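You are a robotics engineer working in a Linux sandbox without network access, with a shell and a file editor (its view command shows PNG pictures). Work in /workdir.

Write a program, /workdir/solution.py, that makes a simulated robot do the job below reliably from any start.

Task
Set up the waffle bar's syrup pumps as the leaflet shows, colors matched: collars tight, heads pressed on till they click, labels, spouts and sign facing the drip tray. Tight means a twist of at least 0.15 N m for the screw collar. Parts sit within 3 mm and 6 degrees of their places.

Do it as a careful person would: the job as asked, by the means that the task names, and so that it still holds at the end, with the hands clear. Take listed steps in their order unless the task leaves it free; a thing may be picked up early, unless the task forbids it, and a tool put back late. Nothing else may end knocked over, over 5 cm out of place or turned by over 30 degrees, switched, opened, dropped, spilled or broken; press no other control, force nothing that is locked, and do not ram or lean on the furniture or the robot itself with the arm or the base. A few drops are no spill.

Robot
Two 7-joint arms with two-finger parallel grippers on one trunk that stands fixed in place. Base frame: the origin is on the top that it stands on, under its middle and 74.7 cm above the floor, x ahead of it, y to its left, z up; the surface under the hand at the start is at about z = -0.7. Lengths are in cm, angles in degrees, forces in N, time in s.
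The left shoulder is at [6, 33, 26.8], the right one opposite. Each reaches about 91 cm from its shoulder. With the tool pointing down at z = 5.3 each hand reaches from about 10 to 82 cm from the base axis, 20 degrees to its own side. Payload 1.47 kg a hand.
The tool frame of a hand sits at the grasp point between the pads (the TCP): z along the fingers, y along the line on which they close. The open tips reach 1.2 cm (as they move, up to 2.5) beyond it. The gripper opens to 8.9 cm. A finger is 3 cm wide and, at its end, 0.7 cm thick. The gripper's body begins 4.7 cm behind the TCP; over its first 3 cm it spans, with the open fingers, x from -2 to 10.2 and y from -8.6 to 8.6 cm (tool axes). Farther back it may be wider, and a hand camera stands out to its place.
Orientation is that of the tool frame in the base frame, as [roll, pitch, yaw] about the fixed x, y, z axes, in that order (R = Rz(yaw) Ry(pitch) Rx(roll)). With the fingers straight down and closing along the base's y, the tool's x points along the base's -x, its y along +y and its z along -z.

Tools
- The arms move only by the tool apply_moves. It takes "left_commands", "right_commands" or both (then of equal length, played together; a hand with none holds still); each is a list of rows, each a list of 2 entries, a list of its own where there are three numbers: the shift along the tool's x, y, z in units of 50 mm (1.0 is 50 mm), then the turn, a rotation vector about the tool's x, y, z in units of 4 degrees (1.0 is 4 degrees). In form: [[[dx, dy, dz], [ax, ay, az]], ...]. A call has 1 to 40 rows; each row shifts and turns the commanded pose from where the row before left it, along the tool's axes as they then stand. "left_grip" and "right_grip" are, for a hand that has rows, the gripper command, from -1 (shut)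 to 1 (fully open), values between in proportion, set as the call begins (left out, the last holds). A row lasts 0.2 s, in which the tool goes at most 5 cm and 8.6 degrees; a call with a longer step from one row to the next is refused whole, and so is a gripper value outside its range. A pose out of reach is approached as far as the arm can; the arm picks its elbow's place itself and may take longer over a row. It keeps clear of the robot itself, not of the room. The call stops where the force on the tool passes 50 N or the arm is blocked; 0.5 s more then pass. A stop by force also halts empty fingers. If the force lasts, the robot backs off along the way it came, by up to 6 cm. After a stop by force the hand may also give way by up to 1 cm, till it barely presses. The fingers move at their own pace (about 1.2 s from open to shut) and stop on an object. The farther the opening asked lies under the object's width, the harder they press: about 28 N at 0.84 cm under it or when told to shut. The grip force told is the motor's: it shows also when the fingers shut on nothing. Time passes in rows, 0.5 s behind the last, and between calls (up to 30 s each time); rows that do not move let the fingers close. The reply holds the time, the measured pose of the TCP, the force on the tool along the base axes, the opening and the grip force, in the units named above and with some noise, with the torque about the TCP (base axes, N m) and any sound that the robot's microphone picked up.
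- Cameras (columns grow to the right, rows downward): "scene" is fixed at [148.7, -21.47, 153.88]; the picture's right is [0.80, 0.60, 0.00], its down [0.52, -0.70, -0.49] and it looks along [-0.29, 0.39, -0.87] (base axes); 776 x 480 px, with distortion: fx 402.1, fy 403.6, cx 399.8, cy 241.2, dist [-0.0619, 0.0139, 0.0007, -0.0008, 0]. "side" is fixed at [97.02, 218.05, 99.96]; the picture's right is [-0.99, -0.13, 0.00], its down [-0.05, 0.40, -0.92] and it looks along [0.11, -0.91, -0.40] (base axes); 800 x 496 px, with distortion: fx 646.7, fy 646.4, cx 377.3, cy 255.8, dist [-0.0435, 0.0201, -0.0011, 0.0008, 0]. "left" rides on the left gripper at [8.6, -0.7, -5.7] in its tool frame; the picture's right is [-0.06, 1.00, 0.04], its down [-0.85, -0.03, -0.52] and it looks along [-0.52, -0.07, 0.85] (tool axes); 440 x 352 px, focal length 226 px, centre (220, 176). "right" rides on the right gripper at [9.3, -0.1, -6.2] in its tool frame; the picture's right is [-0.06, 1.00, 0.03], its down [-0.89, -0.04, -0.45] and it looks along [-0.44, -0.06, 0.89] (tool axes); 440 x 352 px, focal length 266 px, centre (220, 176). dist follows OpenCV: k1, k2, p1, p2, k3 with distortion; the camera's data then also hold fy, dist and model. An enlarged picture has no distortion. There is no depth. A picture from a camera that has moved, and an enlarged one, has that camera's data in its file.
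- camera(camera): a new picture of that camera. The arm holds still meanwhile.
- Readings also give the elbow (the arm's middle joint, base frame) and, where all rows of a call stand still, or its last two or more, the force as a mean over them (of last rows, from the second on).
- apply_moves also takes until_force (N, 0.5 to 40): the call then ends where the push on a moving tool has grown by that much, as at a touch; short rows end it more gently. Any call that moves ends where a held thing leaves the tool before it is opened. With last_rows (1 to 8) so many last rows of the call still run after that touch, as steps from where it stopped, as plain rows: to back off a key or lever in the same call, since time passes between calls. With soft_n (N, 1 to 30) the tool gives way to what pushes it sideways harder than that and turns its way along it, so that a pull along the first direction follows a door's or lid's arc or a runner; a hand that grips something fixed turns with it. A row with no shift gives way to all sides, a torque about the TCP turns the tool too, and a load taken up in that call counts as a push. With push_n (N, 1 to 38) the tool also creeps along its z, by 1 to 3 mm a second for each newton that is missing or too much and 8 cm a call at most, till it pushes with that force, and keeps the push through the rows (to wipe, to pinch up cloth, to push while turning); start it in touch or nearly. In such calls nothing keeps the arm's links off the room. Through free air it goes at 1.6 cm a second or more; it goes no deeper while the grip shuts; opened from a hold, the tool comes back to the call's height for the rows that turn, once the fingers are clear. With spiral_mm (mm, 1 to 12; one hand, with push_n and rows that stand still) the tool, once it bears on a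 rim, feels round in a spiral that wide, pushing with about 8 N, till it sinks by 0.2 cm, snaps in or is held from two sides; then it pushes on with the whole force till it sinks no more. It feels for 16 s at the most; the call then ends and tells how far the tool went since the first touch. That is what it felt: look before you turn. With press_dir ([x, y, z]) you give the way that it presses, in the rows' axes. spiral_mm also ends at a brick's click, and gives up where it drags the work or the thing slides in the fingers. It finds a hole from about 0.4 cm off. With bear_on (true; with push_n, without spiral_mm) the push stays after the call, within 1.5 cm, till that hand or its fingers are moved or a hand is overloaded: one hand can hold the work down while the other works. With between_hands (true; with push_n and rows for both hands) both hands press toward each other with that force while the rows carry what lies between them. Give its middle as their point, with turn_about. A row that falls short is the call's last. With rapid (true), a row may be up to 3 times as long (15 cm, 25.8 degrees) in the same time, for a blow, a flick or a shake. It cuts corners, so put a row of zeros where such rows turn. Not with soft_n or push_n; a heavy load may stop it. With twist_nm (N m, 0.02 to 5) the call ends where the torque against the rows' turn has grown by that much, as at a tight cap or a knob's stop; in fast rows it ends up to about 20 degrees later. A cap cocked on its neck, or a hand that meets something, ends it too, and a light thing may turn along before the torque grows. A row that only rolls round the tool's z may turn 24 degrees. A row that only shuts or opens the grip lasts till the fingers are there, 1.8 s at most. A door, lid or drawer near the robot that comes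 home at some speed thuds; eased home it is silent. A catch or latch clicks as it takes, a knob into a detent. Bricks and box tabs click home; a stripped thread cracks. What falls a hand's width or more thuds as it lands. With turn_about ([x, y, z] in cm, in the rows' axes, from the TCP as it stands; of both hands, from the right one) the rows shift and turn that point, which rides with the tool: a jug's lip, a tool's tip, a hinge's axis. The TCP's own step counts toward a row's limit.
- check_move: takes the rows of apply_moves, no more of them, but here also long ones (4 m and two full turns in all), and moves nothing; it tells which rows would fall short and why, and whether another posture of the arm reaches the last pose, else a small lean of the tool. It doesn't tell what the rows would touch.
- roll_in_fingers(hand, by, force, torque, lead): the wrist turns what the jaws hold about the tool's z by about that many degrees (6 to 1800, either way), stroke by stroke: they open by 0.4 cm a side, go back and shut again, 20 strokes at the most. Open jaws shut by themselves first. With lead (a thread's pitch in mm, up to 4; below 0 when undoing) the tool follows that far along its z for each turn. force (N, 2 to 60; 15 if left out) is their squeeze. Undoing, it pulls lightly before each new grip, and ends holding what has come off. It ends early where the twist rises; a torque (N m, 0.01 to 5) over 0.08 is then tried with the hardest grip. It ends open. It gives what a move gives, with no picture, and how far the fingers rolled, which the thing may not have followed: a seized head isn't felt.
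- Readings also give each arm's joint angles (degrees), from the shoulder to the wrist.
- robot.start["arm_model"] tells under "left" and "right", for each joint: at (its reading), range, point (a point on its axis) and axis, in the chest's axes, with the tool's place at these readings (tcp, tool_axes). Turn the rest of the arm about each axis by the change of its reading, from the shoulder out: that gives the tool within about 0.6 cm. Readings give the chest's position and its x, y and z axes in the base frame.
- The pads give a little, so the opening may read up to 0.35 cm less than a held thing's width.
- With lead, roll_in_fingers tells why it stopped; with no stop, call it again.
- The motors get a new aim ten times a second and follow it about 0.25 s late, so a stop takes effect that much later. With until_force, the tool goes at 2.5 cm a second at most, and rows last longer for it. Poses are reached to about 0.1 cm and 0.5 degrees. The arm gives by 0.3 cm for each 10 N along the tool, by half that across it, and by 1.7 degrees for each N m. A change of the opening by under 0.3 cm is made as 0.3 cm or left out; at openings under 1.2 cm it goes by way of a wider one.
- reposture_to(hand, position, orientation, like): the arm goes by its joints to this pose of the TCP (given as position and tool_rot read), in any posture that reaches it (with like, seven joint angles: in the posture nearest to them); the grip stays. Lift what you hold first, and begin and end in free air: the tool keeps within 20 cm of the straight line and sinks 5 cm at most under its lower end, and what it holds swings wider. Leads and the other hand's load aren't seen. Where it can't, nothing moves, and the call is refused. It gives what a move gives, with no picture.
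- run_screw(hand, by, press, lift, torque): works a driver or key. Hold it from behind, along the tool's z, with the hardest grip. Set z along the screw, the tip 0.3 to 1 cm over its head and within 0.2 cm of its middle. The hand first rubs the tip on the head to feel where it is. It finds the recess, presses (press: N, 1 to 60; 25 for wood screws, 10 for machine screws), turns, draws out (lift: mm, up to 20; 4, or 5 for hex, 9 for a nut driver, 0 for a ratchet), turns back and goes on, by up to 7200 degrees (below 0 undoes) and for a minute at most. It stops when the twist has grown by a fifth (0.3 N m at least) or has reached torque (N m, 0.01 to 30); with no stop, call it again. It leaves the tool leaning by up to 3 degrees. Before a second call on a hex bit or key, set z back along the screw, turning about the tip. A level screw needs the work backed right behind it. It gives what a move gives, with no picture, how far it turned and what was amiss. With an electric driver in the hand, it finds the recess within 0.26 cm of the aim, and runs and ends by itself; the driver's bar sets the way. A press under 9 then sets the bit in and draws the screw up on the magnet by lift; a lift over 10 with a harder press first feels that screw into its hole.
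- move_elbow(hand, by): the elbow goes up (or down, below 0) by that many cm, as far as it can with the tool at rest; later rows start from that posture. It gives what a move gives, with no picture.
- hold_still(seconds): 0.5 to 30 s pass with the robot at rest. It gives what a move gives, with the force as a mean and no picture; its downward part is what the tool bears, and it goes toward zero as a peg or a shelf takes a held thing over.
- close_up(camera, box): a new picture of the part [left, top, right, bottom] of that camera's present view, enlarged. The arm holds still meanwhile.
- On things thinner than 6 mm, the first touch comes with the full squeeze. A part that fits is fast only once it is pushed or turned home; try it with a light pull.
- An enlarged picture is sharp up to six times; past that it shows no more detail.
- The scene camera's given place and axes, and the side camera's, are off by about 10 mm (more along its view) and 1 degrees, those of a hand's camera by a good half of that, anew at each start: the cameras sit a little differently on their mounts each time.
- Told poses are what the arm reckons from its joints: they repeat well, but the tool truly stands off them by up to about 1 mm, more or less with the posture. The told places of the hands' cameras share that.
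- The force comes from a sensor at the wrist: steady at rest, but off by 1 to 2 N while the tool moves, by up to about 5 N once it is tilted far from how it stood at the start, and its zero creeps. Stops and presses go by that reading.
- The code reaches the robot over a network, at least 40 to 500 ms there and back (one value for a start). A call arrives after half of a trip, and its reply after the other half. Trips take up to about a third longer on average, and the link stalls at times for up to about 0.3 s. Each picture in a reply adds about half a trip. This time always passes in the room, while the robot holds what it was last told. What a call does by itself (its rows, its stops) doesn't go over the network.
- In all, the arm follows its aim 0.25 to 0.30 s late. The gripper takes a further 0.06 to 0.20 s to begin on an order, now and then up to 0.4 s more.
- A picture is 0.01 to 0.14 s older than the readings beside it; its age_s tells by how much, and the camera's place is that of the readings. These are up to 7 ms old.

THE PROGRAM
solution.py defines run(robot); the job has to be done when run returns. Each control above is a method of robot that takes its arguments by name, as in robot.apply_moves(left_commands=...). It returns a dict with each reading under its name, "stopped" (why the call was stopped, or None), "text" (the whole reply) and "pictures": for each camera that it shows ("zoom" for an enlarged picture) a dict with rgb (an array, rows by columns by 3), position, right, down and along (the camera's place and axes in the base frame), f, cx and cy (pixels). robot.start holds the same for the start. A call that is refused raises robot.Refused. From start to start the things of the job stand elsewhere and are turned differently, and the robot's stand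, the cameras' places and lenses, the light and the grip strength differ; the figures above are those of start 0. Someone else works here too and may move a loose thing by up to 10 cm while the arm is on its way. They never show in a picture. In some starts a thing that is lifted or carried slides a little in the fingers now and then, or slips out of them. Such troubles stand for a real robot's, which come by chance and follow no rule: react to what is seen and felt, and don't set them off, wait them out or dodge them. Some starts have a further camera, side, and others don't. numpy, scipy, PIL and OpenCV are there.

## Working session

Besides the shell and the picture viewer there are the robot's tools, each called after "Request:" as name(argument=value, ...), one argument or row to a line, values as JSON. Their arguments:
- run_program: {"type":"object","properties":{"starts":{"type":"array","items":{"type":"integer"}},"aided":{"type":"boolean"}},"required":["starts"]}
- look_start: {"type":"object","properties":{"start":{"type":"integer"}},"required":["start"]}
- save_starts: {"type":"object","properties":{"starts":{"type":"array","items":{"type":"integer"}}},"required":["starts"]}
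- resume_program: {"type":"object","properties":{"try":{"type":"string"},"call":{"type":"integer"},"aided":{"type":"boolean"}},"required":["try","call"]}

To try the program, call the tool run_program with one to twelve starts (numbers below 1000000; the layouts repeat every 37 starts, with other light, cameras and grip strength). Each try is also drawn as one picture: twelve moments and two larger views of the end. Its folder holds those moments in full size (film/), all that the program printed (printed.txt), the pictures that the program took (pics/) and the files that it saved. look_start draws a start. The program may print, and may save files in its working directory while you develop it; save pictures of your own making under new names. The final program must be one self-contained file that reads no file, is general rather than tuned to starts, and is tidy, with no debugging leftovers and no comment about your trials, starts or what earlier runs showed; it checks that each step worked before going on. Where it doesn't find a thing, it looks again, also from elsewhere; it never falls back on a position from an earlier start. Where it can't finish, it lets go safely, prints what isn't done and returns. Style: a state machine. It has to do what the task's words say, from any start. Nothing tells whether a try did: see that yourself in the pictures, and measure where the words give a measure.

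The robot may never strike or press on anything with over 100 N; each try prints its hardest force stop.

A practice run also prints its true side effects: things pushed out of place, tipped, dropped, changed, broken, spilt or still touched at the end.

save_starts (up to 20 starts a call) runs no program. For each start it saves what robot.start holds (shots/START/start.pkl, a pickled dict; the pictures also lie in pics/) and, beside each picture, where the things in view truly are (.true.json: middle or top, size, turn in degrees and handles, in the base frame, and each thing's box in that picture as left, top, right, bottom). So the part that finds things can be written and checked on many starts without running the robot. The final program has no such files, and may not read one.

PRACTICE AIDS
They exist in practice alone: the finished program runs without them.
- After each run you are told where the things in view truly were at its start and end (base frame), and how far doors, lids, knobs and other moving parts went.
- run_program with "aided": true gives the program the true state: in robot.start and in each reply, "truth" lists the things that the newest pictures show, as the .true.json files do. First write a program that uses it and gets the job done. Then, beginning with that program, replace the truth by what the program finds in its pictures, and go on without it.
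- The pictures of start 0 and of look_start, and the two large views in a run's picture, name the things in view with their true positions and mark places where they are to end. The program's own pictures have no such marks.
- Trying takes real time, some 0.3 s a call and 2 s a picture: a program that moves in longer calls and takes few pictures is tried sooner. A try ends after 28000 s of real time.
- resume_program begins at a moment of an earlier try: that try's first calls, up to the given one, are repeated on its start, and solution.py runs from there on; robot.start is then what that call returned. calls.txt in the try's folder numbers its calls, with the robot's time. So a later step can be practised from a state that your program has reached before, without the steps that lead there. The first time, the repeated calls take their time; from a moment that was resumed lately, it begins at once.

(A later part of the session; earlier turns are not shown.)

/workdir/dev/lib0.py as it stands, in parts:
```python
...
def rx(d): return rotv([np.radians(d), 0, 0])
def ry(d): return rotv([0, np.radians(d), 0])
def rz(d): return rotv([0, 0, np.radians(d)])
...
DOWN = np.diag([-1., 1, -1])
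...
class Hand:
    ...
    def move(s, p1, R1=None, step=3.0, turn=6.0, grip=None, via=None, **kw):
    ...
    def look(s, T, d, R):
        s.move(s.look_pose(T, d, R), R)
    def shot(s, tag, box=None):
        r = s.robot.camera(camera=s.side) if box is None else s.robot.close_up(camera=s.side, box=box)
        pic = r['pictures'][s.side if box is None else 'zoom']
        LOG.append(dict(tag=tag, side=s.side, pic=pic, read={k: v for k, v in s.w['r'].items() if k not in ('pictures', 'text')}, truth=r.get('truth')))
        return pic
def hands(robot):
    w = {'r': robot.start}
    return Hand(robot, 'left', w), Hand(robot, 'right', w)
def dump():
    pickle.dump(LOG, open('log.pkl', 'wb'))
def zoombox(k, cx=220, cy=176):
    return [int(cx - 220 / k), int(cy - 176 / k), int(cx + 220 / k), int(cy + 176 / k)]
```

View /workdir/tmp/m.png

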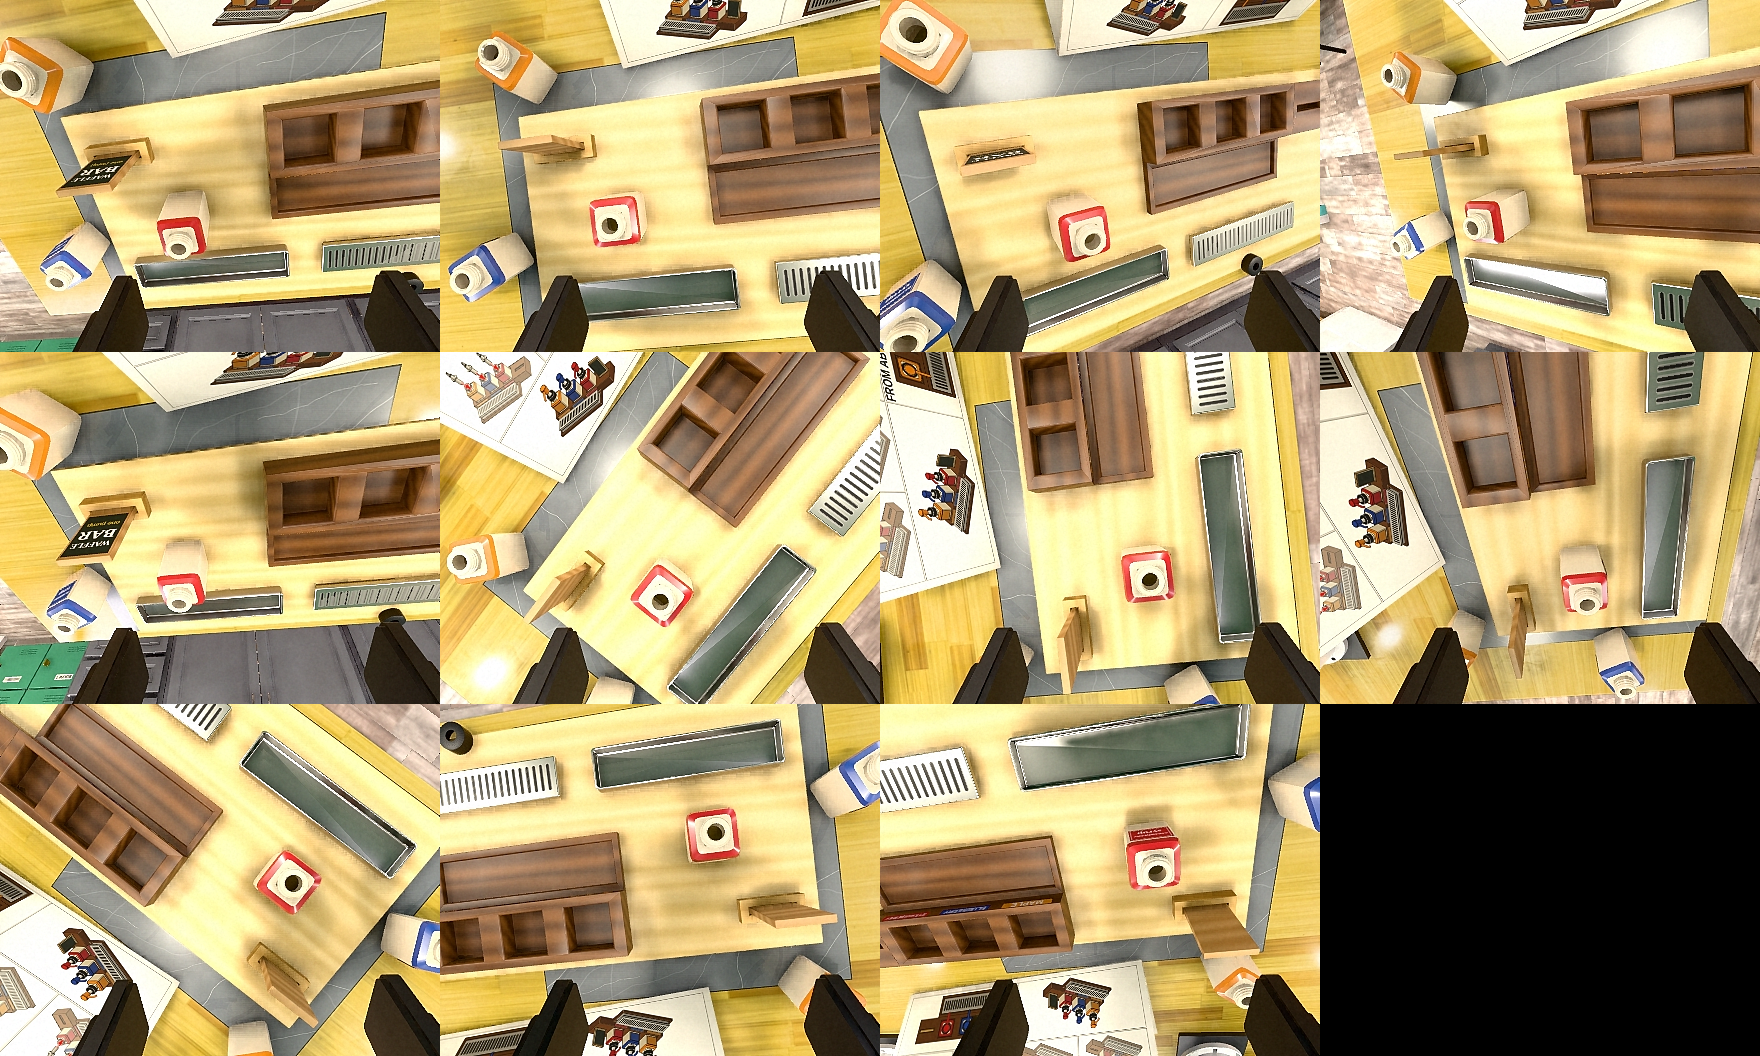

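```bash
cd /workdir && cat > dev/exp.py <<'E'
def run(robot):
    L, Rh = hands(robot)
    L.move([40, 45, 35], DOWN)
    def V(h, tag, T, d, yaw, tx, ty, k=1):
        R = rz(yaw) @ rx(tx) @ ry(ty) @ DOWN
        h.look(T, d, R)
        h.shot(tag, None if k == 1 else zoombox(k))
    V(Rh, 'tray', [63.6,-27,1], 27, 0, 0, 25, 2.5)
    V(Rh, 'tray', [63.6,-27,1], 27, 0, 0, -15, 2.5)
    V(Rh, 'tray', [63.6,-17,1], 32, 0, 0, 25, 1.5)
    V(Rh, 'grate', [62,2,1], 25, 0, 0, 25, 2.5)
    V(Rh, 'grate', [62,2,1], 25, 0, 20, -15, 2.5)
    V(Rh, 'sign', [43.8,-27.2,5], 30, 0, 0, -15, 2.5)
    V(Rh, 'sign', [43.8,-27.2,5], 28, 0, 0, 25, 2.5)
    V(Rh, 'crock', [52.7,-19.5,8], 22, 0, 0, 28, 3)
    V(Rh, 'caddy', [45,0,3], 30, 0, 0, 28, 2)
    V(Rh, 'caddy', [45,15,3], 30, 0, 0, 28, 2)
    V(Rh, 'caddy', [45,8,3], 36, -90, 0, 25, 1)
    V(Rh, 'caddy', [45,0,3], 30, -90, 0, 10, 2)
    V(Rh, 'caddy', [45,0,3], 30, -170, 0, 0, 2)
    V(Rh, 'caddy', [45,15,3], 30, -170, 0, 0, 2)
    V(Rh, 'leaf', [23,0,13], 38, -170, 0, -20, 1)
    for cx, cy in [(130,110),(310,110),(130,240),(310,240)]:
        Rh.shot('leaf', zoombox(2.2, cx, cy))
    V(Rh, 'crock', [52.7,-19.5,6], 26, -175, 0, -25, 3)
    V(Rh, 'crock', [52.7,-19.5,8], 24, -175, 0, -35, 5)
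    V(Rh, 'grate', [62,2,1], 25, -90, 0, -25, 2.5)
    Rh.move([45,-35,35], rz(-90) @ DOWN)
    T = [48, 34, 0]
    for yaw, tx, ty in [(0,0,0),(0,0,25),(0,25,15),(0,-25,15),(0,0,-10),(45,0,25),(90,0,25),(90,0,0),(135,0,25),(180,0,25),(180,0,0)]:
        V(L, 'cal', T, 34, yaw, tx, ty)
    V(L, 'head', [56.1,39.6,1.3], 22, 180, 0, -25, 4)
    V(L, 'head', [56.1,39.6,1.3], 22, 90, 0, -30, 4)
    V(L, 'head', [56.1,39.6,1.3], 22, 90, 0, 28, 4)
    V(L, 'barrel', [44.7,40.8,1.1], 22, 0, 0, 28, 3)
    V(L, 'collar', [49.1,47.8,1], 22, 0, 0, 28, 6)
    V(L, 'collar', [49.1,47.8,1], 22, 0, 0, -20, 6)
    V(L, 'holder', [39,35,4], 26, 0, 0, 28, 2)
    dump()
E
cat dev/lib0.py dev/exp.py > solution.py
```

```text
(no output)
```

Request:
run_program(
  starts=[0],
)

```text
start 0: the program ran to its end; ended at 94 s after 78 calls; force stops 0; side effects: none; picture: runs/007_start0/film.png
truly, at the start (base frame, cm): maple syrup crock middle [33.7, -31.8, 3.8], turned -36.0 degrees; blueberry syrup crock middle [58.6, -36.5, 3.8], turned -59.0 degrees; strawberry syrup crock middle [52.7, -19.5, 4.6], turned 95.0 degrees; pump barrel middle [32.1, 38.9, 0.9], turned 45.0 degrees; pump barrel middle [34.2, 32.3, 1.1], turned 25.0 degrees; pump barrel middle [44.7, 40.8, 1.1], turned 18.0 degrees; long drip tray middle [63.6, -17.1, 1.0], turned 95.0 degrees; drip grate middle [61.2, 11.8, 0.8], turned 95.0 degrees; waffle bar sign middle [43.8, -27.2, 5.5], turned -85.0 degrees; screw collar middle [68.3, 14.1, 0.9], turned 134.0 degrees; screw collar middle [42.4, 33.3, 0.9], turned 91.0 degrees; screw collar middle [49.1, 47.8, 0.9], turned 50.0 degrees; orange pump head middle [56.1, 39.6, 1.3], turned -94.0 degrees; blue pump head middle [42.7,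 47.4, 1.3], turned 109.0 degrees; red pump head middle [64.6, 41.5, 1.3], turned 103.0 degrees; syrup caddy middle [45.3, 8.3, 2.0], turned 95.0 degrees
truly, at the end (base frame, cm): maple syrup crock middle [33.7, -31.8, 3.8], turned -36.0 degrees; blueberry syrup crock middle [58.6, -36.5, 3.8], turned -59.0 degrees; strawberry syrup crock middle [52.7, -19.5, 4.6], turned 95.0 degrees; pump barrel middle [32.1, 38.9, 0.9], turned 45.0 degrees; pump barrel middle [34.2, 32.3, 1.1], turned 25.0 degrees; pump barrel middle [44.7, 40.8, 1.1], turned 18.0 degrees; long drip tray middle [63.6, -17.1, 1.0], turned 95.0 degrees; drip grate middle [61.2, 11.8, 0.8], turned 95.0 degrees; waffle bar sign middle [43.8, -27.2, 5.5], turned -85.0 degrees; screw collar middle [68.3, 14.1, 0.9], turned 134.0 degrees; screw collar middle [42.4, 33.3, 0.9], turned 91.0 degrees; screw collar middle [49.1, 47.8, 0.9], turned 50.0 degrees; orange pump head middle [56.1, 39.6, 1.3], turned -94.0 degrees; blue pump head middle [42.7, 47.4, 1.3], turned 109.0 degrees; red pump head middle [64.6, 41.5, 1.3], turned 103.0 degrees; syrup caddy middle [45.3, 8.3, 2.0], turned 95.0 degrees
short right 4.55 4.4 [5.8, 64.8, 16.0, 20.0, -10.2, 116.1, -167.3]
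short right 3.86 8.3 [7.6, 59.0, 21.1, 28.1, -13.0, 110.4, -161.7]
short right 21.14 8.4 [7.7, 58.6, 21.3, 28.9, -12.9, 109.8, -161.2]
short right 10.99 0.2 [31.1, 60.9, 11.0, 23.7, 8.3, 117.8, -139.3]
short right 0.92 7.4 [11.0, 62.7, 2.1, 23.5, 1.6, 121.2, 8.1]
short right 30.28 82.6 [12.2, 62.9, 2.2, 23.5, 0.9, 121.1, 6.6]
```

```bash
cd /workdir; cat > dev/mont.py <<'E'
import cv2, numpy as np
def montage(ims, cols, path, labels=None, scale=1):
    h=max(i.shape[0] for i in ims); w=max(i.shape[1] for i in ims)
    out=[]
    for k,i in enumerate(ims):
        o=np.zeros((h,w,3),np.uint8); o[:i.shape[0],:i.shape[1]]=i if i.ndim==3 else i[...,None]
        if scale!=1: o=cv2.resize(o,None,fx=scale,fy=scale,interpolation=cv2.INTER_AREA if scale<1 else cv2.INTER_CUBIC)
        cv2.putText(o,str(k if labels is None else labels[k]),(4,14),cv2.FONT_HERSHEY_SIMPLEX,0.5,(255,0,255),1,cv2.LINE_AA)
        out.append(o)
    while len(out)%cols: out.append(out[0]*0)
    cv2.imwrite(path,np.vstack([np.hstack(out[i:i+cols]) for i in range(0,len(out),cols)])[...,::-1])
E
python3 - <<'E'
import sys,pickle; sys.path.insert(0,'/workdir/dev')
from mont import *
L=pickle.load(open('runs/007_start0/log.pkl','rb'))
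idx=[i for i,l in enumerate(L) if l['tag']!='cal']
for k,sel in enumerate([idx[:12],idx[12:22],idx[22:]]):
    montage([L[i]['pic']['rgb'] for i in sel],4,f'tmp/m{k}.png',[f"{i} {L[i]['tag']}" for i in sel])
E
```

```text
(no output)
```

View /workdir/tmp/m0.png

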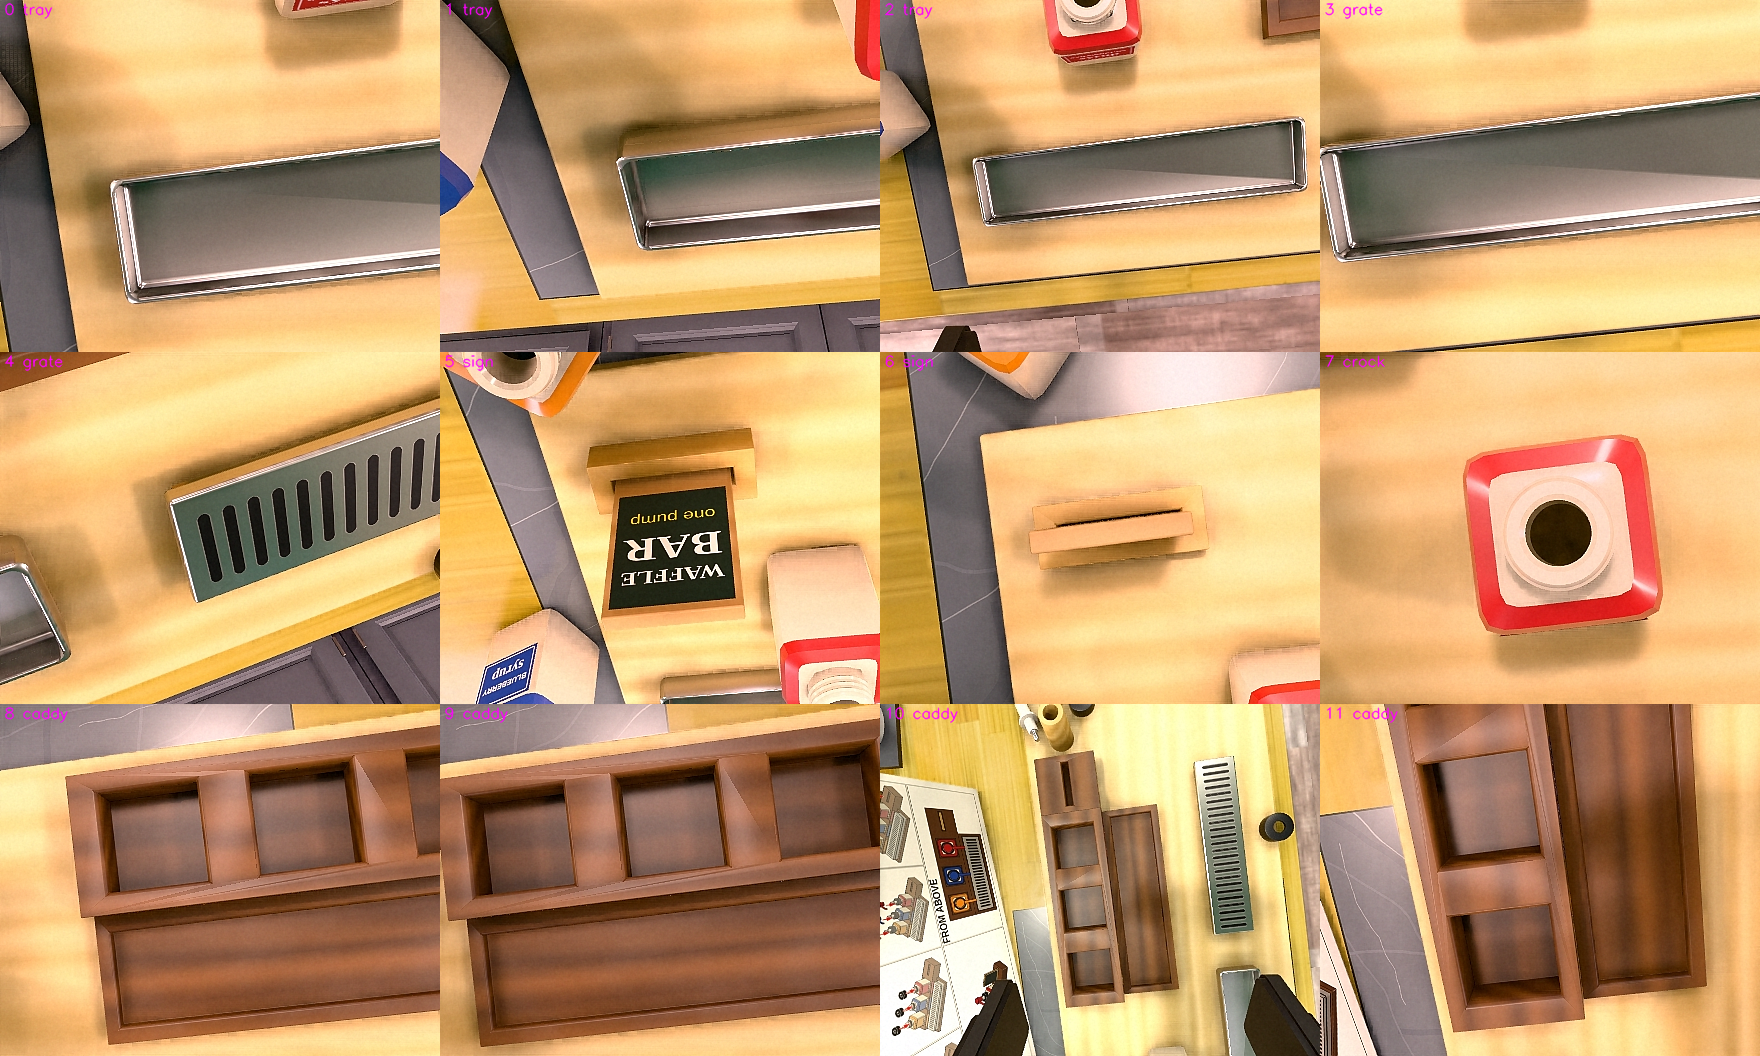

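View /workdir/tmp/m1.png

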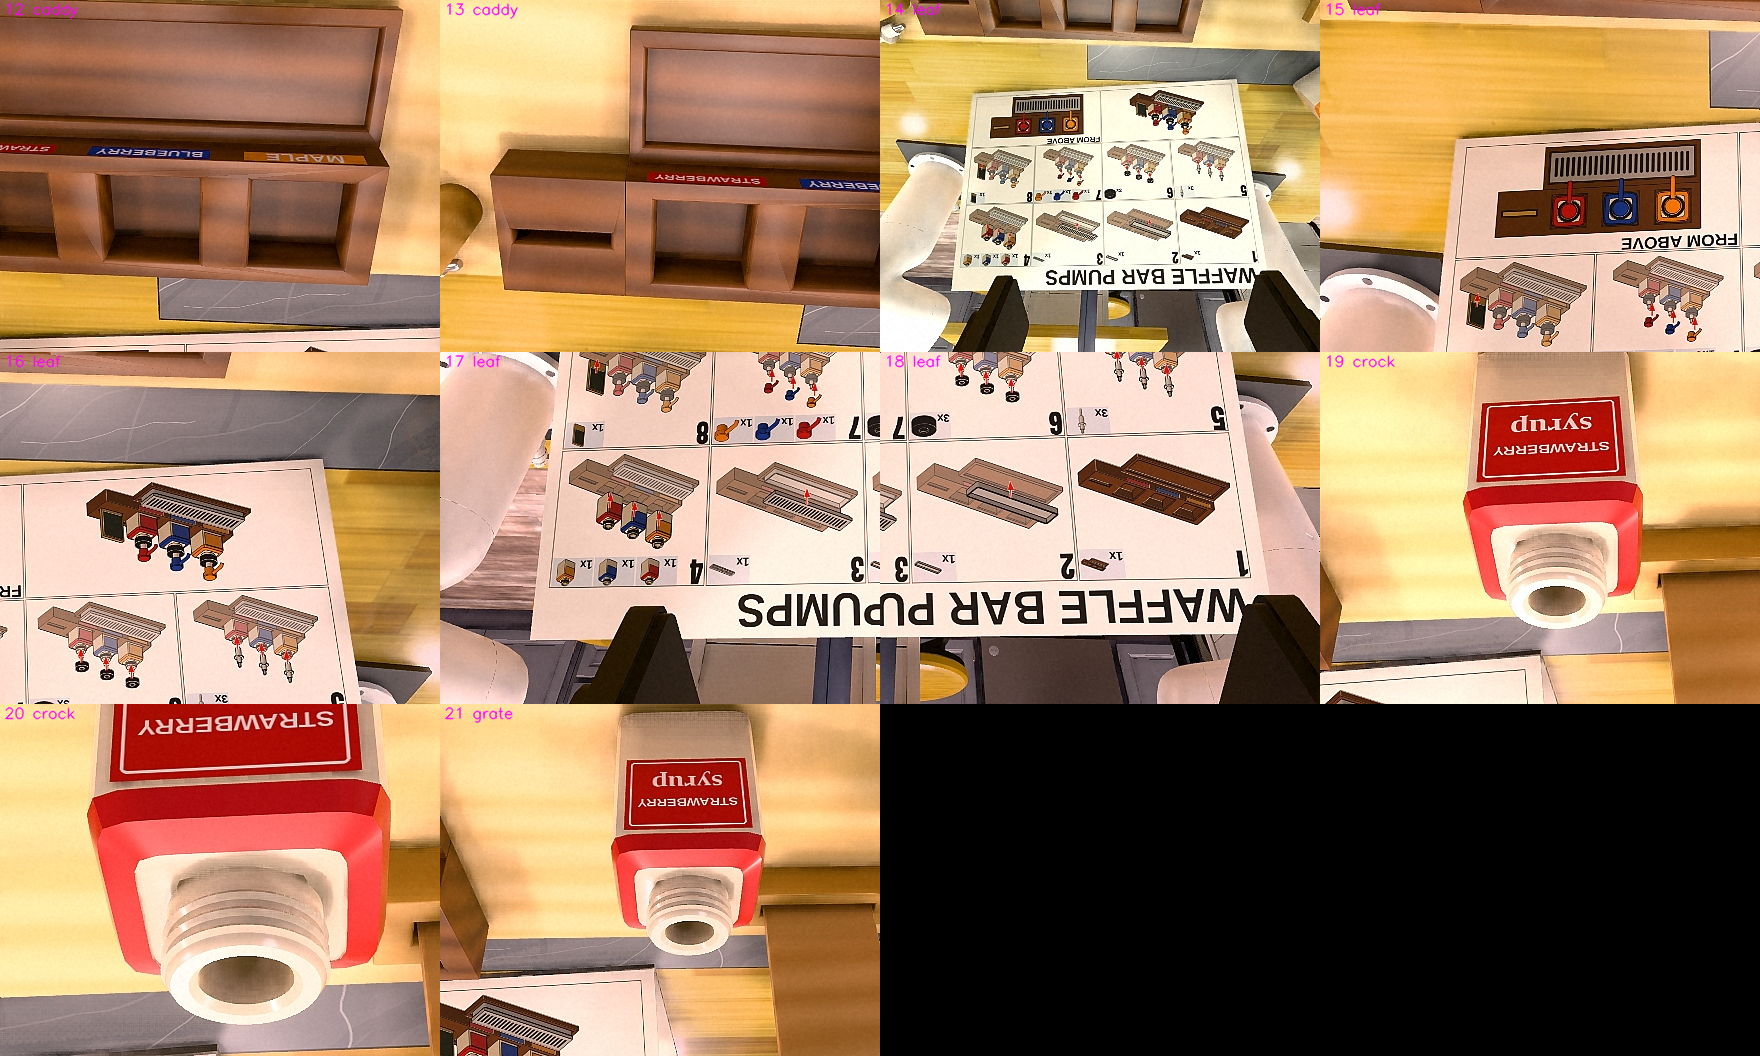

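View /workdir/tmp/m2.png

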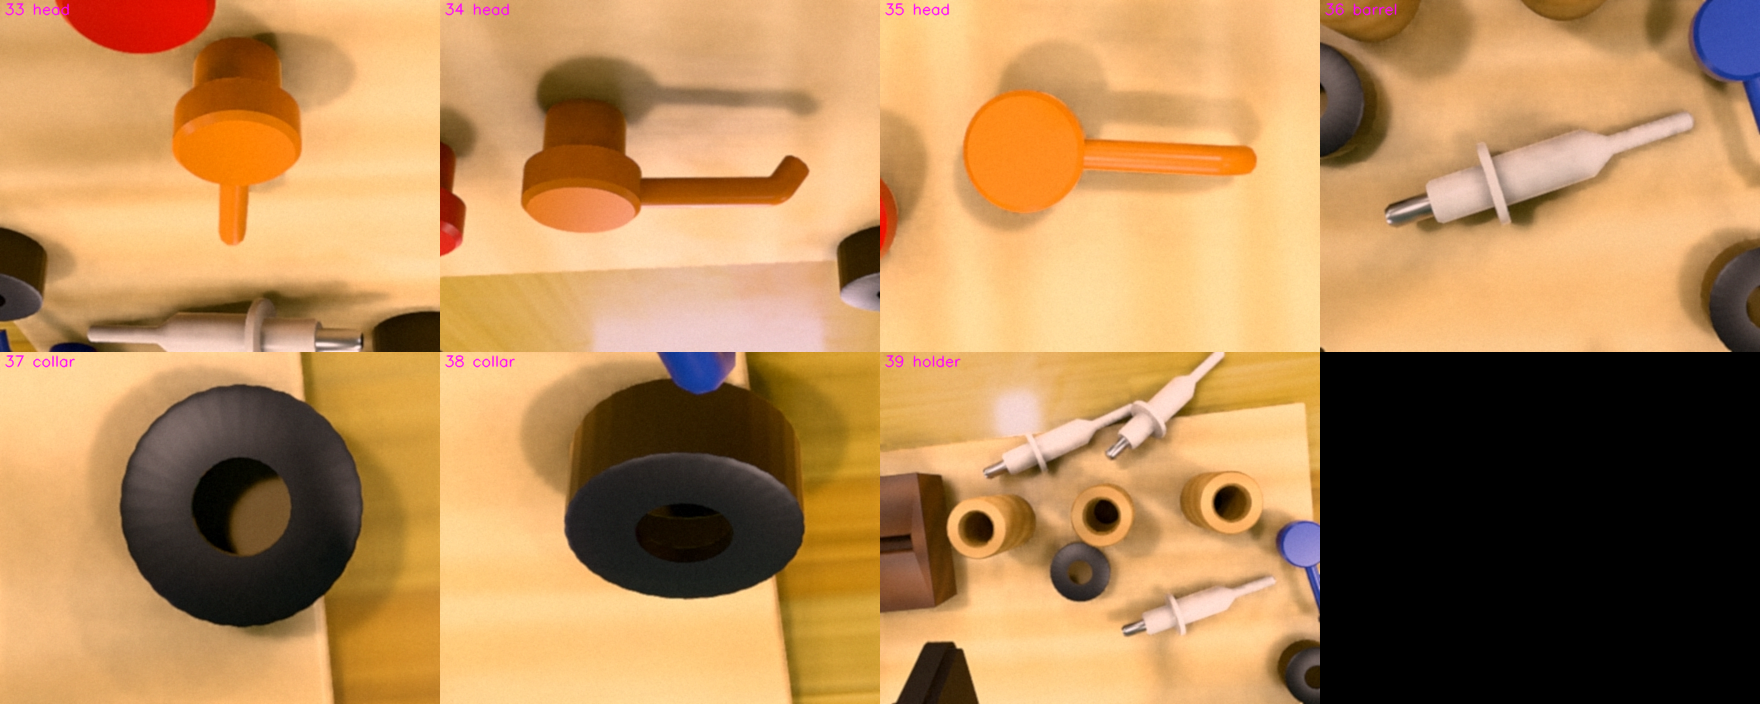

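```bash
cd /workdir && cat > dev/ba0.py <<'E'
import numpy as np, cv2, pickle, sys, time
from scipy.spatial.transform import Rotation as Rot
from scipy.optimize import least_squares
def rotv(v): return Rot.from_rotvec(np.asarray(v, float)).as_matrix()
def camR(p):
    R=np.column_stack([p['right'],p['down'],p['along']]); u,_,vt=np.linalg.svd(R); return u@vt
def corrected(p,x):
    R=camR(p); return p['position']+R@x[:3], R@rotv(x[3:6])
def rays(p,uv): return np.column_stack([(uv[:,0]+.5-p['cx'])/p['f'],(uv[:,1]+.5-p['cy'])/p['f'],np.ones(len(uv))])
def match(pics):
    sift=cv2.SIFT_create(contrastThreshold=0.015,enable_precise_upscale=True)
    F=[]
    for p in pics:
        g=cv2.cvtColor(p['rgb'],cv2.COLOR_RGB2GRAY)
        k,d=sift.detectAndCompute(g,None)
        F.append((np.array([a.pt for a in k]),d,np.array([a.size for a in k])))
    M=[]
    bf=cv2.BFMatcher()
    for i in range(len(pics)):
        for j in range(i):
            m=[a for a,b in bf.knnMatch(F[i][1],F[j][1],k=2) if a.distance<0.75*b.distance]
            m=[a for a in m if F[i][2][a.queryIdx]<10]
            if m:
                qi=[a.queryIdx for a in m]; tj=[a.trainIdx for a in m]
                M.append((i,j,rays(pics[i],F[i][0][qi]),rays(pics[j],F[j][0][tj])))
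    return M
def resid(x,pics,M,per=False):
    P=[corrected(p,x[:6]+(x[6+6*i:12+6*i] if per else 0)) for i,p in enumerate(pics)]
    out=[];Z=[]
    for i,j,a,b in M:
        A=a@P[i][1].T;B=b@P[j][1].T
        n=np.cross(A,B); nn=np.linalg.norm(n,axis=1); t=P[j][0]-P[i][0]
        s=np.cross(t,B); s=(s*n).sum(1)/nn**2; u=(np.cross(t,A)*n).sum(1)/nn**2
        d=n@t/nn
        out.append(d/np.hypot(s/pics[i]['f'],u/pics[j]['f'])); Z.append(np.column_stack([P[i][0]+A*s[:,None],s,u]))
    return np.concatenate(out),np.concatenate(Z)
def calibrate(pics,verbose=True):
    M=match(pics); x=np.zeros(6)
    for sc,th in[(3,15),(1,4),(.4,2)]:
        r,Z=resid(x,pics,M); ok=(abs(r)<th)&(Z[:,2]>-3)&(Z[:,2]<28)&(Z[:,3]>5)&(Z[:,4]>5)
        s=least_squares(lambda x:np.r_[resid(x,pics,M)[0][ok],x[:3]/2],x,loss='cauchy',f_scale=sc,x_scale=[1,1,1,.03,.03,.03]); x=s.x
        if verbose: print(ok.sum(),len(ok),np.median(abs(s.fun)).round(3),x[:3].round(3),np.degrees(x[3:]).round(3))
    if verbose: print('sd',np.sqrt(np.diag(np.linalg.inv(s.jac.T@s.jac))).round(4)*.4)
    w=np.tile([1/.04]*3+[1/.001]*3,len(pics))*.4*3
    s=least_squares(lambda x:np.r_[resid(x,pics,M,True)[0][ok],x[:3]/2,x[6:]*w],np.r_[x,np.zeros(6*len(pics))],loss='soft_l1',f_scale=.4,x_scale='jac')
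    if verbose:
        print(np.median(abs(s.fun[:ok.sum()])),s.x[:3].round(3),np.degrees(s.x[3:6]).round(3)); print((s.x[6:].reshape(-1,6)*[1,1,1,57,57,57]).round(3))
    return x
if __name__=='__main__':
    L5=pickle.load(open('/workdir/runs/005_start0/log.pkl','rb'));L7=pickle.load(open('/workdir/runs/007_start0/log.pkl','rb'))
    xr=calibrate([l['pic'] for l in L5]); xl=calibrate([l['pic'] for l in L7 if l['tag']=='cal'])
    calibrate([l['pic'] for l in L7 if l['side']=='right'])
    np.save('/workdir/tmp/cal0.npy',[xl,xr])
E
time python3 dev/ba0.py
```

```text
681 2014 0.479 [-0.169  0.03  -2.41 ] [-0.104 -0.824  0.839]
1095 2014 0.26 [-0.365  0.019 -0.878] [-0.125 -0.51   0.217]
1029 2014 0.239 [-0.364  0.028 -0.17 ] [-0.115 -0.493  0.094]
sd [3.0840e-02 2.0720e-02 6.3196e-01 5.6000e-04 8.0000e-04 2.2000e-03]
0.20831594145065485 [-0.411  0.048 -0.028] [-0.073 -0.427 -0.018]
[[-0.014 -0.006  0.004  0.007 -0.008 -0.003]
 [-0.001 -0.014  0.042  0.019 -0.002 -0.001]
 [ 0.001  0.018 -0.001 -0.012  0.001 -0.007]
 [-0.003  0.004  0.005 -0.004 -0.003 -0.001]
 [-0.003  0.001 -0.001 -0.004 -0.007 -0.001]
 [ 0.019 -0.001 -0.003  0.005  0.01   0.015]
 [ 0.003 -0.003 -0.007  0.008  0.01  -0.003]
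 [ 0.001 -0.014  0.002  0.006  0.004  0.008]
 [-0.001 -0.001 -0.009 -0.002 -0.006 -0.016]
 [ 0.007  0.022 -0.005 -0.02   0.012  0.027]
 [-0.004  0.003 -0.001 -0.005 -0.009 -0.008]]
944 3358 0.744 [-0.042 -0.239  4.974] [-1.78   0.019 -0.871]
1352 3358 0.371 [-0.386 -0.08   2.133] [-1.409  0.592 -1.219]
1233 3358 0.309 [-0.428 -0.043  1.025] [-1.334  0.641 -1.041]
sd [3.08400e-02 2.74800e-02 1.26952e+00 7.20000e-04 7.60000e-04 1.76000e-03]
0.2882163745633611 [-0.429 -0.055  0.418] [-1.359  0.612 -1.068]
[[ 0.005 -0.004 -0.015  0.006 -0.005 -0.016]
 [-0.002  0.005  0.01  -0.01  -0.002  0.003]
 [ 0.009 -0.004 -0.009  0.01   0.014  0.002]
 [ 0.005  0.01   0.006 -0.011  0.007  0.006]
 [-0.054  0.001  0.001 -0.003 -0.015 -0.005]
 [ 0.002  0.009  0.004 -0.003  0.005  0.001]
 [ 0.004 -0.003  0.004 -0.005  0.005 -0.003]
 [-0.003 -0.005  0.006  0.005  0.003 -0.009]
 [ 0.026 -0.011 -0.014  0.014  0.006  0.032]
 [-0.003  0.001 -0.006 -0.002 -0.003  0.004]
 [-0.041  0.002  0.006  0.001 -0.019 -0.004]]
546 3331 0.272 [0.375 0.983 0.009] [ 1.263 -1.274 -0.262]
482 3331 0.226 [0.391 0.929 0.09 ] [ 1.154 -1.384 -0.279]
449 3331 0.195 [0.396 0.928 0.058] [ 1.104 -1.397 -0.282]
sd [0.01124 0.02056 0.03276 0.00084 0.00056 0.00084]
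0.1305251381628078 [0.403 0.905 0.186] [ 1.219 -1.434 -0.23 ]
[[-0.001 -0.003 -0.002  0.006 -0.001  0.002]
 [ 0.008 -0.001 -0.002  0.001  0.004  0.   ]
 [-0.001  0.001  0.003 -0.003  0.    -0.004]
 [ 0.002  0.002 -0.001 -0.003  0.002  0.002]
 [-0.003  0.001  0.     0.    -0.     0.   ]
 [-0.026  0.002 -0.003 -0.003 -0.018  0.001]
 [ 0.028  0.     0.003 -0.     0.015 -0.001]
 [ 0.     0.     0.     0.    -0.    -0.   ]
 [-0.001 -0.002 -0.002  0.018 -0.     0.002]
 [-0.009  0.016  0.004 -0.012 -0.012 -0.002]
 [ 0.029 -0.003 -0.088 -0.016  0.007  0.419]
 [-0.016 -0.005 -0.002  0.005 -0.01   0.004]
 [-0.006 -0.005  0.     0.006 -0.005  0.003]
 [-0.008  0.007 -0.001 -0.008 -0.01   0.001]
 [ 0.002 -0.007  0.002  0.012 -0.012 -0.035]
 [ 0.009  0.008  0.018 -0.005  0.005  0.001]
 [-0.002  0.003  0.001  0.01   0.004 -0.001]
 [-0.004 -0.002  0.003  0.002  0.014 -0.001]
 [ 0.001 -0.009 -0.001 -0.001  0.004 -0.009]
 [-0.004 -0.001 -0.001 -0.005 -0.002 -0.008]
 [ 0.004  0.003  0.    -0.005 -0.     0.007]
 [ 0.015  0.001 -0.001  0.004  0.015  0.   ]]/workdir/dev/ba0.py:35: RuntimeWarning: invalid value encountered in divide
  out.append(d/np.hypot(s/pics[i]['f'],u/pics[j]['f'])); Z.append(np.column_stack([P[i][0]+A*s[:,None],s,u]))

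real	3m2.366s
user	3m11.158s
sys	0m0.373s
```

```bash
cd /workdir && python3 - <<'E'
import sys,pickle,json; sys.path.insert(0,'/workdir/dev')
from ba0 import *
from mont import *
import glob
for r in ['003_start0','004_start0','005_start0','007_start0']:
    print(r, open(f'runs/{r}/pics/000_right.json').read())
ims=[cv2.imread(f'runs/{r}/pics/000_right.png')[...,::-1] for r in ['003_start0','005_start0','007_start0']]+[cv2.imread('shots/0/pics/000_right.png')[...,::-1]]
for i in ims[1:]: print(cv2.phaseCorrelate(ims[0].mean(2),i.mean(2)), abs(i.astype(float)-ims[0]).mean())
L7=pickle.load(open('/workdir/runs/007_start0/log.pkl','rb'))
for l in L7[:22]:
    p=l['pic']; rd=l['read']; R=Rot.from_euler('xyz',rd['right_tool_rot'],degrees=True).as_matrix()
    print(l['tag'],p['f'],p['cx'],p['cy'],(R.T@(p['position']-rd['right_position'])).round(2),(R.T@p['along']).round(4),(R.T@p['right']).round(4),p['age_s'])
E
```

```text
003_start0 {"position": [42.89, -7.83, 33.22], "right": [0.065, 0.9975, -0.0302], "down": [0.8927, -0.0446, 0.4484], "along": [0.4459, -0.056, -0.8933], "f": 265.8, "cx": 220.0, "cy": 176.0, "age_s": 0.044}
004_start0 {"position": [42.89, -7.83, 33.22], "right": [0.065, 0.9975, -0.0302], "down": [0.8927, -0.0446, 0.4484], "along": [0.4459, -0.056, -0.8933], "f": 265.8, "cx": 220.0, "cy": 176.0, "age_s": 0.044}
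005_start0 {"position": [42.89, -7.83, 33.22], "right": [0.065, 0.9975, -0.0302], "down": [0.8927, -0.0446, 0.4484], "along": [0.4459, -0.056, -0.8933], "f": 265.8, "cx": 220.0, "cy": 176.0, "age_s": 0.044}
007_start0 {"position": [42.89, -7.83, 33.22], "right": [0.065, 0.9975, -0.0302], "down": [0.8927, -0.0446, 0.4484], "along": [0.4459, -0.056, -0.8933], "f": 265.8, "cx": 220.0, "cy": 176.0, "age_s": 0.044}
((0.0, 0.0), 1.0) 0.0
((0.0, 0.0), 1.0) 0.0
((0.0, 0.0), 1.0) 0.0
tray 663.5 220.0 177.2 [ 9.24 -0.01 -6.17] [-0.4443 -0.0563  0.8942] [-0.0635  0.9975  0.0312] 0.027
tray 663.5 220.0 177.2 [ 9.25 -0.01 -6.15] [-0.4443 -0.056   0.8941] [-0.0637  0.9976  0.0308] 0.04
tray 398.1 220.7 176.7 [ 9.24 -0.03 -6.19] [-0.4461 -0.0559  0.8933] [-0.0641  0.9975  0.0305] 0.037
grate 663.5 220.0 177.2 [ 9.24 -0.03 -6.14] [-0.4453 -0.0555  0.8936] [-0.064   0.9976  0.0301] 0.048
grate 663.5 220.0 177.2 [ 9.24 -0.05 -6.12] [-0.4453 -0.0551  0.8937] [-0.0632  0.9976  0.0301] 0.025
sign 663.5 220.0 177.2 [ 9.21  0.   -6.19] [-0.4433 -0.057   0.8946] [-0.0639  0.9975  0.0319] 0.054
sign 663.5 220.0 177.2 [ 9.27 -0.   -6.15] [-0.4449 -0.0563  0.8938] [-0.0637  0.9975  0.0311] 0.03
crock 795.5 221.5 177.5 [ 9.25 -0.04 -6.09] [-0.4437 -0.0562  0.8945] [-0.0634  0.9976  0.0314] 0.028
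caddy 531.5 220.0 176.0 [ 9.23 -0.02 -6.22] [-0.445  -0.0543  0.8939] [-0.0632  0.9976  0.0292] 0.024
caddy 531.5 220.0 176.0 [ 9.26 -0.01 -6.13] [-0.445  -0.0559  0.8938] [-0.0645  0.9975  0.0304] 0.032
caddy 265.8 220.0 176.0 [ 9.23 -0.03 -6.17] [-0.4439 -0.0548  0.8944] [-0.0632  0.9976  0.0298] 0.03
caddy 531.5 220.0 176.0 [ 9.25 -0.04 -6.16] [-0.444  -0.0559  0.8943] [-0.0633  0.9975  0.031 ] 0.044
caddy 531.5 220.0 176.0 [ 9.25 -0.04 -6.17] [-0.4445 -0.0564  0.894 ] [-0.0627  0.9976  0.0316] 0.052
caddy 531.5 220.0 176.0 [ 9.23 -0.06 -6.13] [-0.4441 -0.0559  0.8943] [-0.0627  0.9976  0.0312] 0.03
leaf 265.8 220.0 176.0 [ 9.23 -0.02 -6.14] [-0.4446 -0.0558  0.894 ] [-0.0646  0.9974  0.0301] 0.05
leaf 584.7 418.0 321.2 [ 9.23 -0.03 -6.1 ] [-0.4459 -0.055   0.8934] [-0.0646  0.9975  0.0291] 0.043
leaf 584.7 22.0 321.2 [ 9.24 -0.05 -6.09] [-0.4462 -0.0546  0.8933] [-0.0645  0.9975  0.0287] 0.056
leaf 584.7 418.0 35.2 [ 9.24 -0.05 -6.09] [-0.4462 -0.0544  0.8933] [-0.0646  0.9975  0.0286] 0.052
leaf 584.7 22.0 35.2 [ 9.25 -0.04 -6.08] [-0.4463 -0.0548  0.8932] [-0.0646  0.9975  0.0288] 0.025
crock 795.5 221.5 177.5 [ 9.29 -0.02 -6.03] [-0.4463 -0.0557  0.8931] [-0.0639  0.9975  0.0302] 0.027
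crock 1317.6 220.0 178.5 [ 9.26 -0.04 -6.19] [-0.4438 -0.0558  0.8943] [-0.0638  0.9975  0.0305] 0.042
grate 663.5 220.0 177.2 [ 9.24 -0.04 -6.17] [-0.443  -0.0556  0.8948] [-0.0635  0.9974  0.0305] 0.054
```

```bash
cd /workdir && cat > dev/ba0.py <<'E'
import numpy as np, cv2, pickle, sys, time
from scipy.spatial.transform import Rotation as Rot
from scipy.optimize import least_squares
def rotv(v): return Rot.from_rotvec(np.asarray(v, float)).as_matrix()
def camR(p):
    R=np.column_stack([p['right'],p['down'],p['along']]); u,_,vt=np.linalg.svd(R); return u@vt
def corrected(p,x):
    R=camR(p); return p['position']+R@x[:3], R@rotv(x[3:6])
def rays(p,uv): return np.column_stack([(uv[:,0]+.5-p['cx'])/p['f'],(uv[:,1]+.5-p['cy'])/p['f'],np.ones(len(uv))])
def match(pics):
    sift=cv2.SIFT_create(contrastThreshold=0.015,enable_precise_upscale=True)
    F=[]
    for p in pics:
        g=cv2.cvtColor(p['rgb'],cv2.COLOR_RGB2GRAY)
        k,d=sift.detectAndCompute(g,None)
        F.append((np.array([a.pt for a in k]),d,np.array([a.size for a in k])))
    M=[]
    bf=cv2.BFMatcher()
    for i in range(len(pics)):
        for j in range(i):
            if np.linalg.norm(pics[i]['position']-pics[j]['position'])<4: continue
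            m=[a for a,b in bf.knnMatch(F[i][1],F[j][1],k=2) if a.distance<0.75*b.distance]
            m=[a for a in m if F[i][2][a.queryIdx]<10]
            if m:
                qi=[a.queryIdx for a in m]; tj=[a.trainIdx for a in m]
                M.append(np.column_stack([[i]*len(m),[j]*len(m),rays(pics[i],F[i][0][qi]),rays(pics[j],F[j][0][tj])]))
    return np.concatenate(M)
def calibrate(pics,verbose=True):
    M=match(pics); x=np.zeros(6)
    R0=np.array([camR(p) for p in pics]); C0=np.array([p['position'] for p in pics]); f=np.array([p['f'] for p in pics])
    def resid(x,M):
        i,j=M[:,0].astype(int),M[:,1].astype(int)
        R=R0@rotv(x[3:6]); C=C0+R0@x[:3]
        A=np.einsum('nij,nj->ni',R[i],M[:,2:5]);B=np.einsum('nij,nj->ni',R[j],M[:,5:8])
        n=np.cross(A,B); nn=np.linalg.norm(n,axis=1); t=C[j]-C[i]
        s=(np.cross(t,B)*n).sum(1)/nn**2; u=(np.cross(t,A)*n).sum(1)/nn**2
        return (n*t).sum(1)/nn/np.hypot(s/f[i],u/f[j]), np.column_stack([C[i]+A*s[:,None],s,u])
    for sc,th in[(3,15),(1,6),(.5,3),(.3,2)]:
        r,Z=resid(x,M); ok=(abs(r)<th)&(Z[:,2]>-3)&(Z[:,2]<28)&(Z[:,3]>12)&(Z[:,4]>12)
        s=least_squares(lambda x:np.r_[resid(x,M[ok])[0],x[:3]/2],x,loss='cauchy',f_scale=sc,x_scale=[1,1,1,.03,.03,.03]); x=s.x
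        if verbose: print(ok.sum(),len(ok),np.median(abs(s.fun)).round(3),x[:3].round(3),np.degrees(x[3:]).round(3))
    if verbose: print('sd',(np.sqrt(np.diag(np.linalg.inv(s.jac.T@s.jac)))*[1,1,1,57,57,57]*.4).round(3))
    Z=resid(x,M[ok])[1]
    if verbose: h,e=np.histogram(Z[:,2],np.arange(-1.5,1,.1)); print(list(zip(e.round(1),h)))
    return x
if __name__=='__main__':
    np.set_printoptions(legacy='1.25')
    L5=pickle.load(open('/workdir/runs/005_start0/log.pkl','rb'));L7=pickle.load(open('/workdir/runs/007_start0/log.pkl','rb'))
    calibrate([l['pic'] for l in L7 if l['side']=='right'])
    xr=calibrate([l['pic'] for l in L5+L7 if l['side']=='right']); xl=calibrate([l['pic'] for l in L7 if l['side']=='left'])
    np.save('/workdir/tmp/cal0.npy',[xl,xr])
E
time python3 dev/ba0.py
```

```text
211 2486 0.949 [0.528 0.706 0.087] [ 0.864 -1.56  -0.192]
188 2486 0.53 [ 0.687 -0.247  0.614] [-0.36  -2.153 -0.196]
163 2486 0.354 [ 0.614 -0.249  0.685] [-0.285 -2.075 -0.194]
152 2486 0.322 [ 0.604 -0.242  0.685] [-0.253 -2.052 -0.203]
sd [0.029 0.076 0.058 0.107 0.073 0.05 ]
[(-1.5, 0), (-1.4, 2), (-1.3, 1), (-1.2, 0), (-1.1, 2), (-1.0, 0), (-0.9, 0), (-0.8, 1), (-0.7, 1), (-0.6, 0), (-0.5, 0), (-0.4, 0), (-0.3, 0), (-0.2, 1), (-0.1, 0), (0.0, 2), (0.1, 1), (0.2, 3), (0.3, 3), (0.4, 2), (0.5, 0), (0.6, 2), (0.7, 2), (0.8, 5)]
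1244 7080 0.541 [-0.041  0.14   0.14 ] [ 0.1   -0.895 -0.099]
1233 7080 0.335 [-0.378  0.055  0.084] [-0.065 -0.46  -0.093]
1119 7080 0.279 [-0.414  0.049  0.07 ] [-0.08  -0.407 -0.092]
1073 7080 0.262 [-0.42   0.051  0.063] [-0.081 -0.396 -0.092]
sd [0.026 0.023 0.012 0.034 0.038 0.019]
[(-1.5, 0), (-1.4, 4), (-1.3, 4), (-1.2, 3), (-1.1, 6), (-1.0, 4), (-0.9, 6), (-0.8, 8), (-0.7, 21), (-0.6, 20), (-0.5, 12), (-0.4, 10), (-0.3, 5), (-0.2, 12), (-0.1, 6), (0.0, 7), (0.1, 8), (0.2, 8), (0.3, 7), (0.4, 15), (0.5, 13), (0.6, 13), (0.7, 22), (0.8, 14)]
859 3389 0.685 [-0.289 -0.071  0.997] [-1.433  0.398 -0.892]
1060 3389 0.461 [-0.407 -0.053  1.028] [-1.357  0.597 -0.989]
966 3389 0.375 [-0.411 -0.063  1.065] [-1.356  0.613 -1.005]
913 3389 0.352 [-0.409 -0.059  1.077] [-1.348  0.613 -0.985]
sd [0.026 0.031 0.043 0.047 0.041 0.062]
[(-1.5, 3), (-1.4, 5), (-1.3, 4), (-1.2, 12), (-1.1, 12), (-1.0, 18), (-0.9, 22), (-0.8, 20), (-0.7, 31), (-0.6, 30), (-0.5, 16), (-0.4, 29), (-0.3, 19), (-0.2, 18), (-0.1, 21), (0.0, 29), (0.1, 33), (0.2, 22), (0.3, 22), (0.4, 18), (0.5, 15), (0.6, 15), (0.7, 18), (0.8, 27)]
real	0m4.348s
user	0m6.213s
sys	0m0.437s
```

```bash
cd /workdir && cat > dev/ortho.py <<'E'
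import numpy as np, cv2
from ba0 import *
def proj(p,x,P):
    C,R=corrected(p,x); q=(P-C)@R
    return np.stack([q[...,0]/q[...,2]*p['f']+p['cx']-.5,q[...,1]/q[...,2]*p['f']+p['cy']-.5],-1)
def ortho(p,x,o,ax,ay,xr,yr,s=40,grid=1):
    u=np.arange(xr[0]*s,xr[1]*s)/s; v=np.arange(yr[1]*s,yr[0]*s,-1)/s
    P=np.array(o)+u[None,:,None]*np.array(ax)+v[:,None,None]*np.array(ay)
    m=proj(p,x,P).astype(np.float32)
    im=cv2.remap(p['rgb'],m[...,0],m[...,1],cv2.INTER_CUBIC)
    if grid:
        o2=im.copy()
        for g in np.arange(np.ceil(xr[0]),xr[1],grid):
            c=int(round((g-xr[0])*s)); cv2.line(o2,(c,0),(c,im.shape[0]),(0,255,255),1); cv2.putText(im,f'{g:g}',(c+2,im.shape[0]-4),0,.35,(0,0,255),1)
        for g in np.arange(np.ceil(yr[0]),yr[1],grid):
            c=int(round((yr[1]-g)*s)); cv2.line(o2,(0,c),(im.shape[1],c),(0,255,255),1); cv2.putText(im,f'{g:g}',(2,c-2),0,.35,(0,0,255),1)
        im=cv2.addWeighted(im,.75,o2,.25,0)
    return im
def axes(yaw):
    a=np.radians(yaw); return np.array([np.cos(a),np.sin(a),0]),np.array([-np.sin(a),np.cos(a),0])
E
python3 - <<'E'
import sys,pickle; sys.path.insert(0,'/workdir/dev')
from ortho import *; from mont import *
xl,xr=np.load('tmp/cal0.npy')
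L=pickle.load(open('runs/007_start0/log.pkl','rb'))
ax,ay=axes(95)
ims=[ortho(L[9]['pic'],xr,[45.3,8.3,3.9],ax,ay,(-18,18),(-2,9),48),ortho(L[13]['pic'],xr,[45.3,8.3,3.9],ax,ay,(-18,18),(-2,9),48),]
montage(ims,1,'tmp/m0.png')
ims=[ortho(L[12]['pic'],xr,[45.3,8.3,1.3],ax,ay,(-18,18),(-9,2),48),ortho(L[9]['pic'],xr,[45.3,8.3,1.3],ax,ay,(-18,18),(-9,2),48),]
montage(ims,1,'tmp/m1.png')
E
```

```text
(no output)
```

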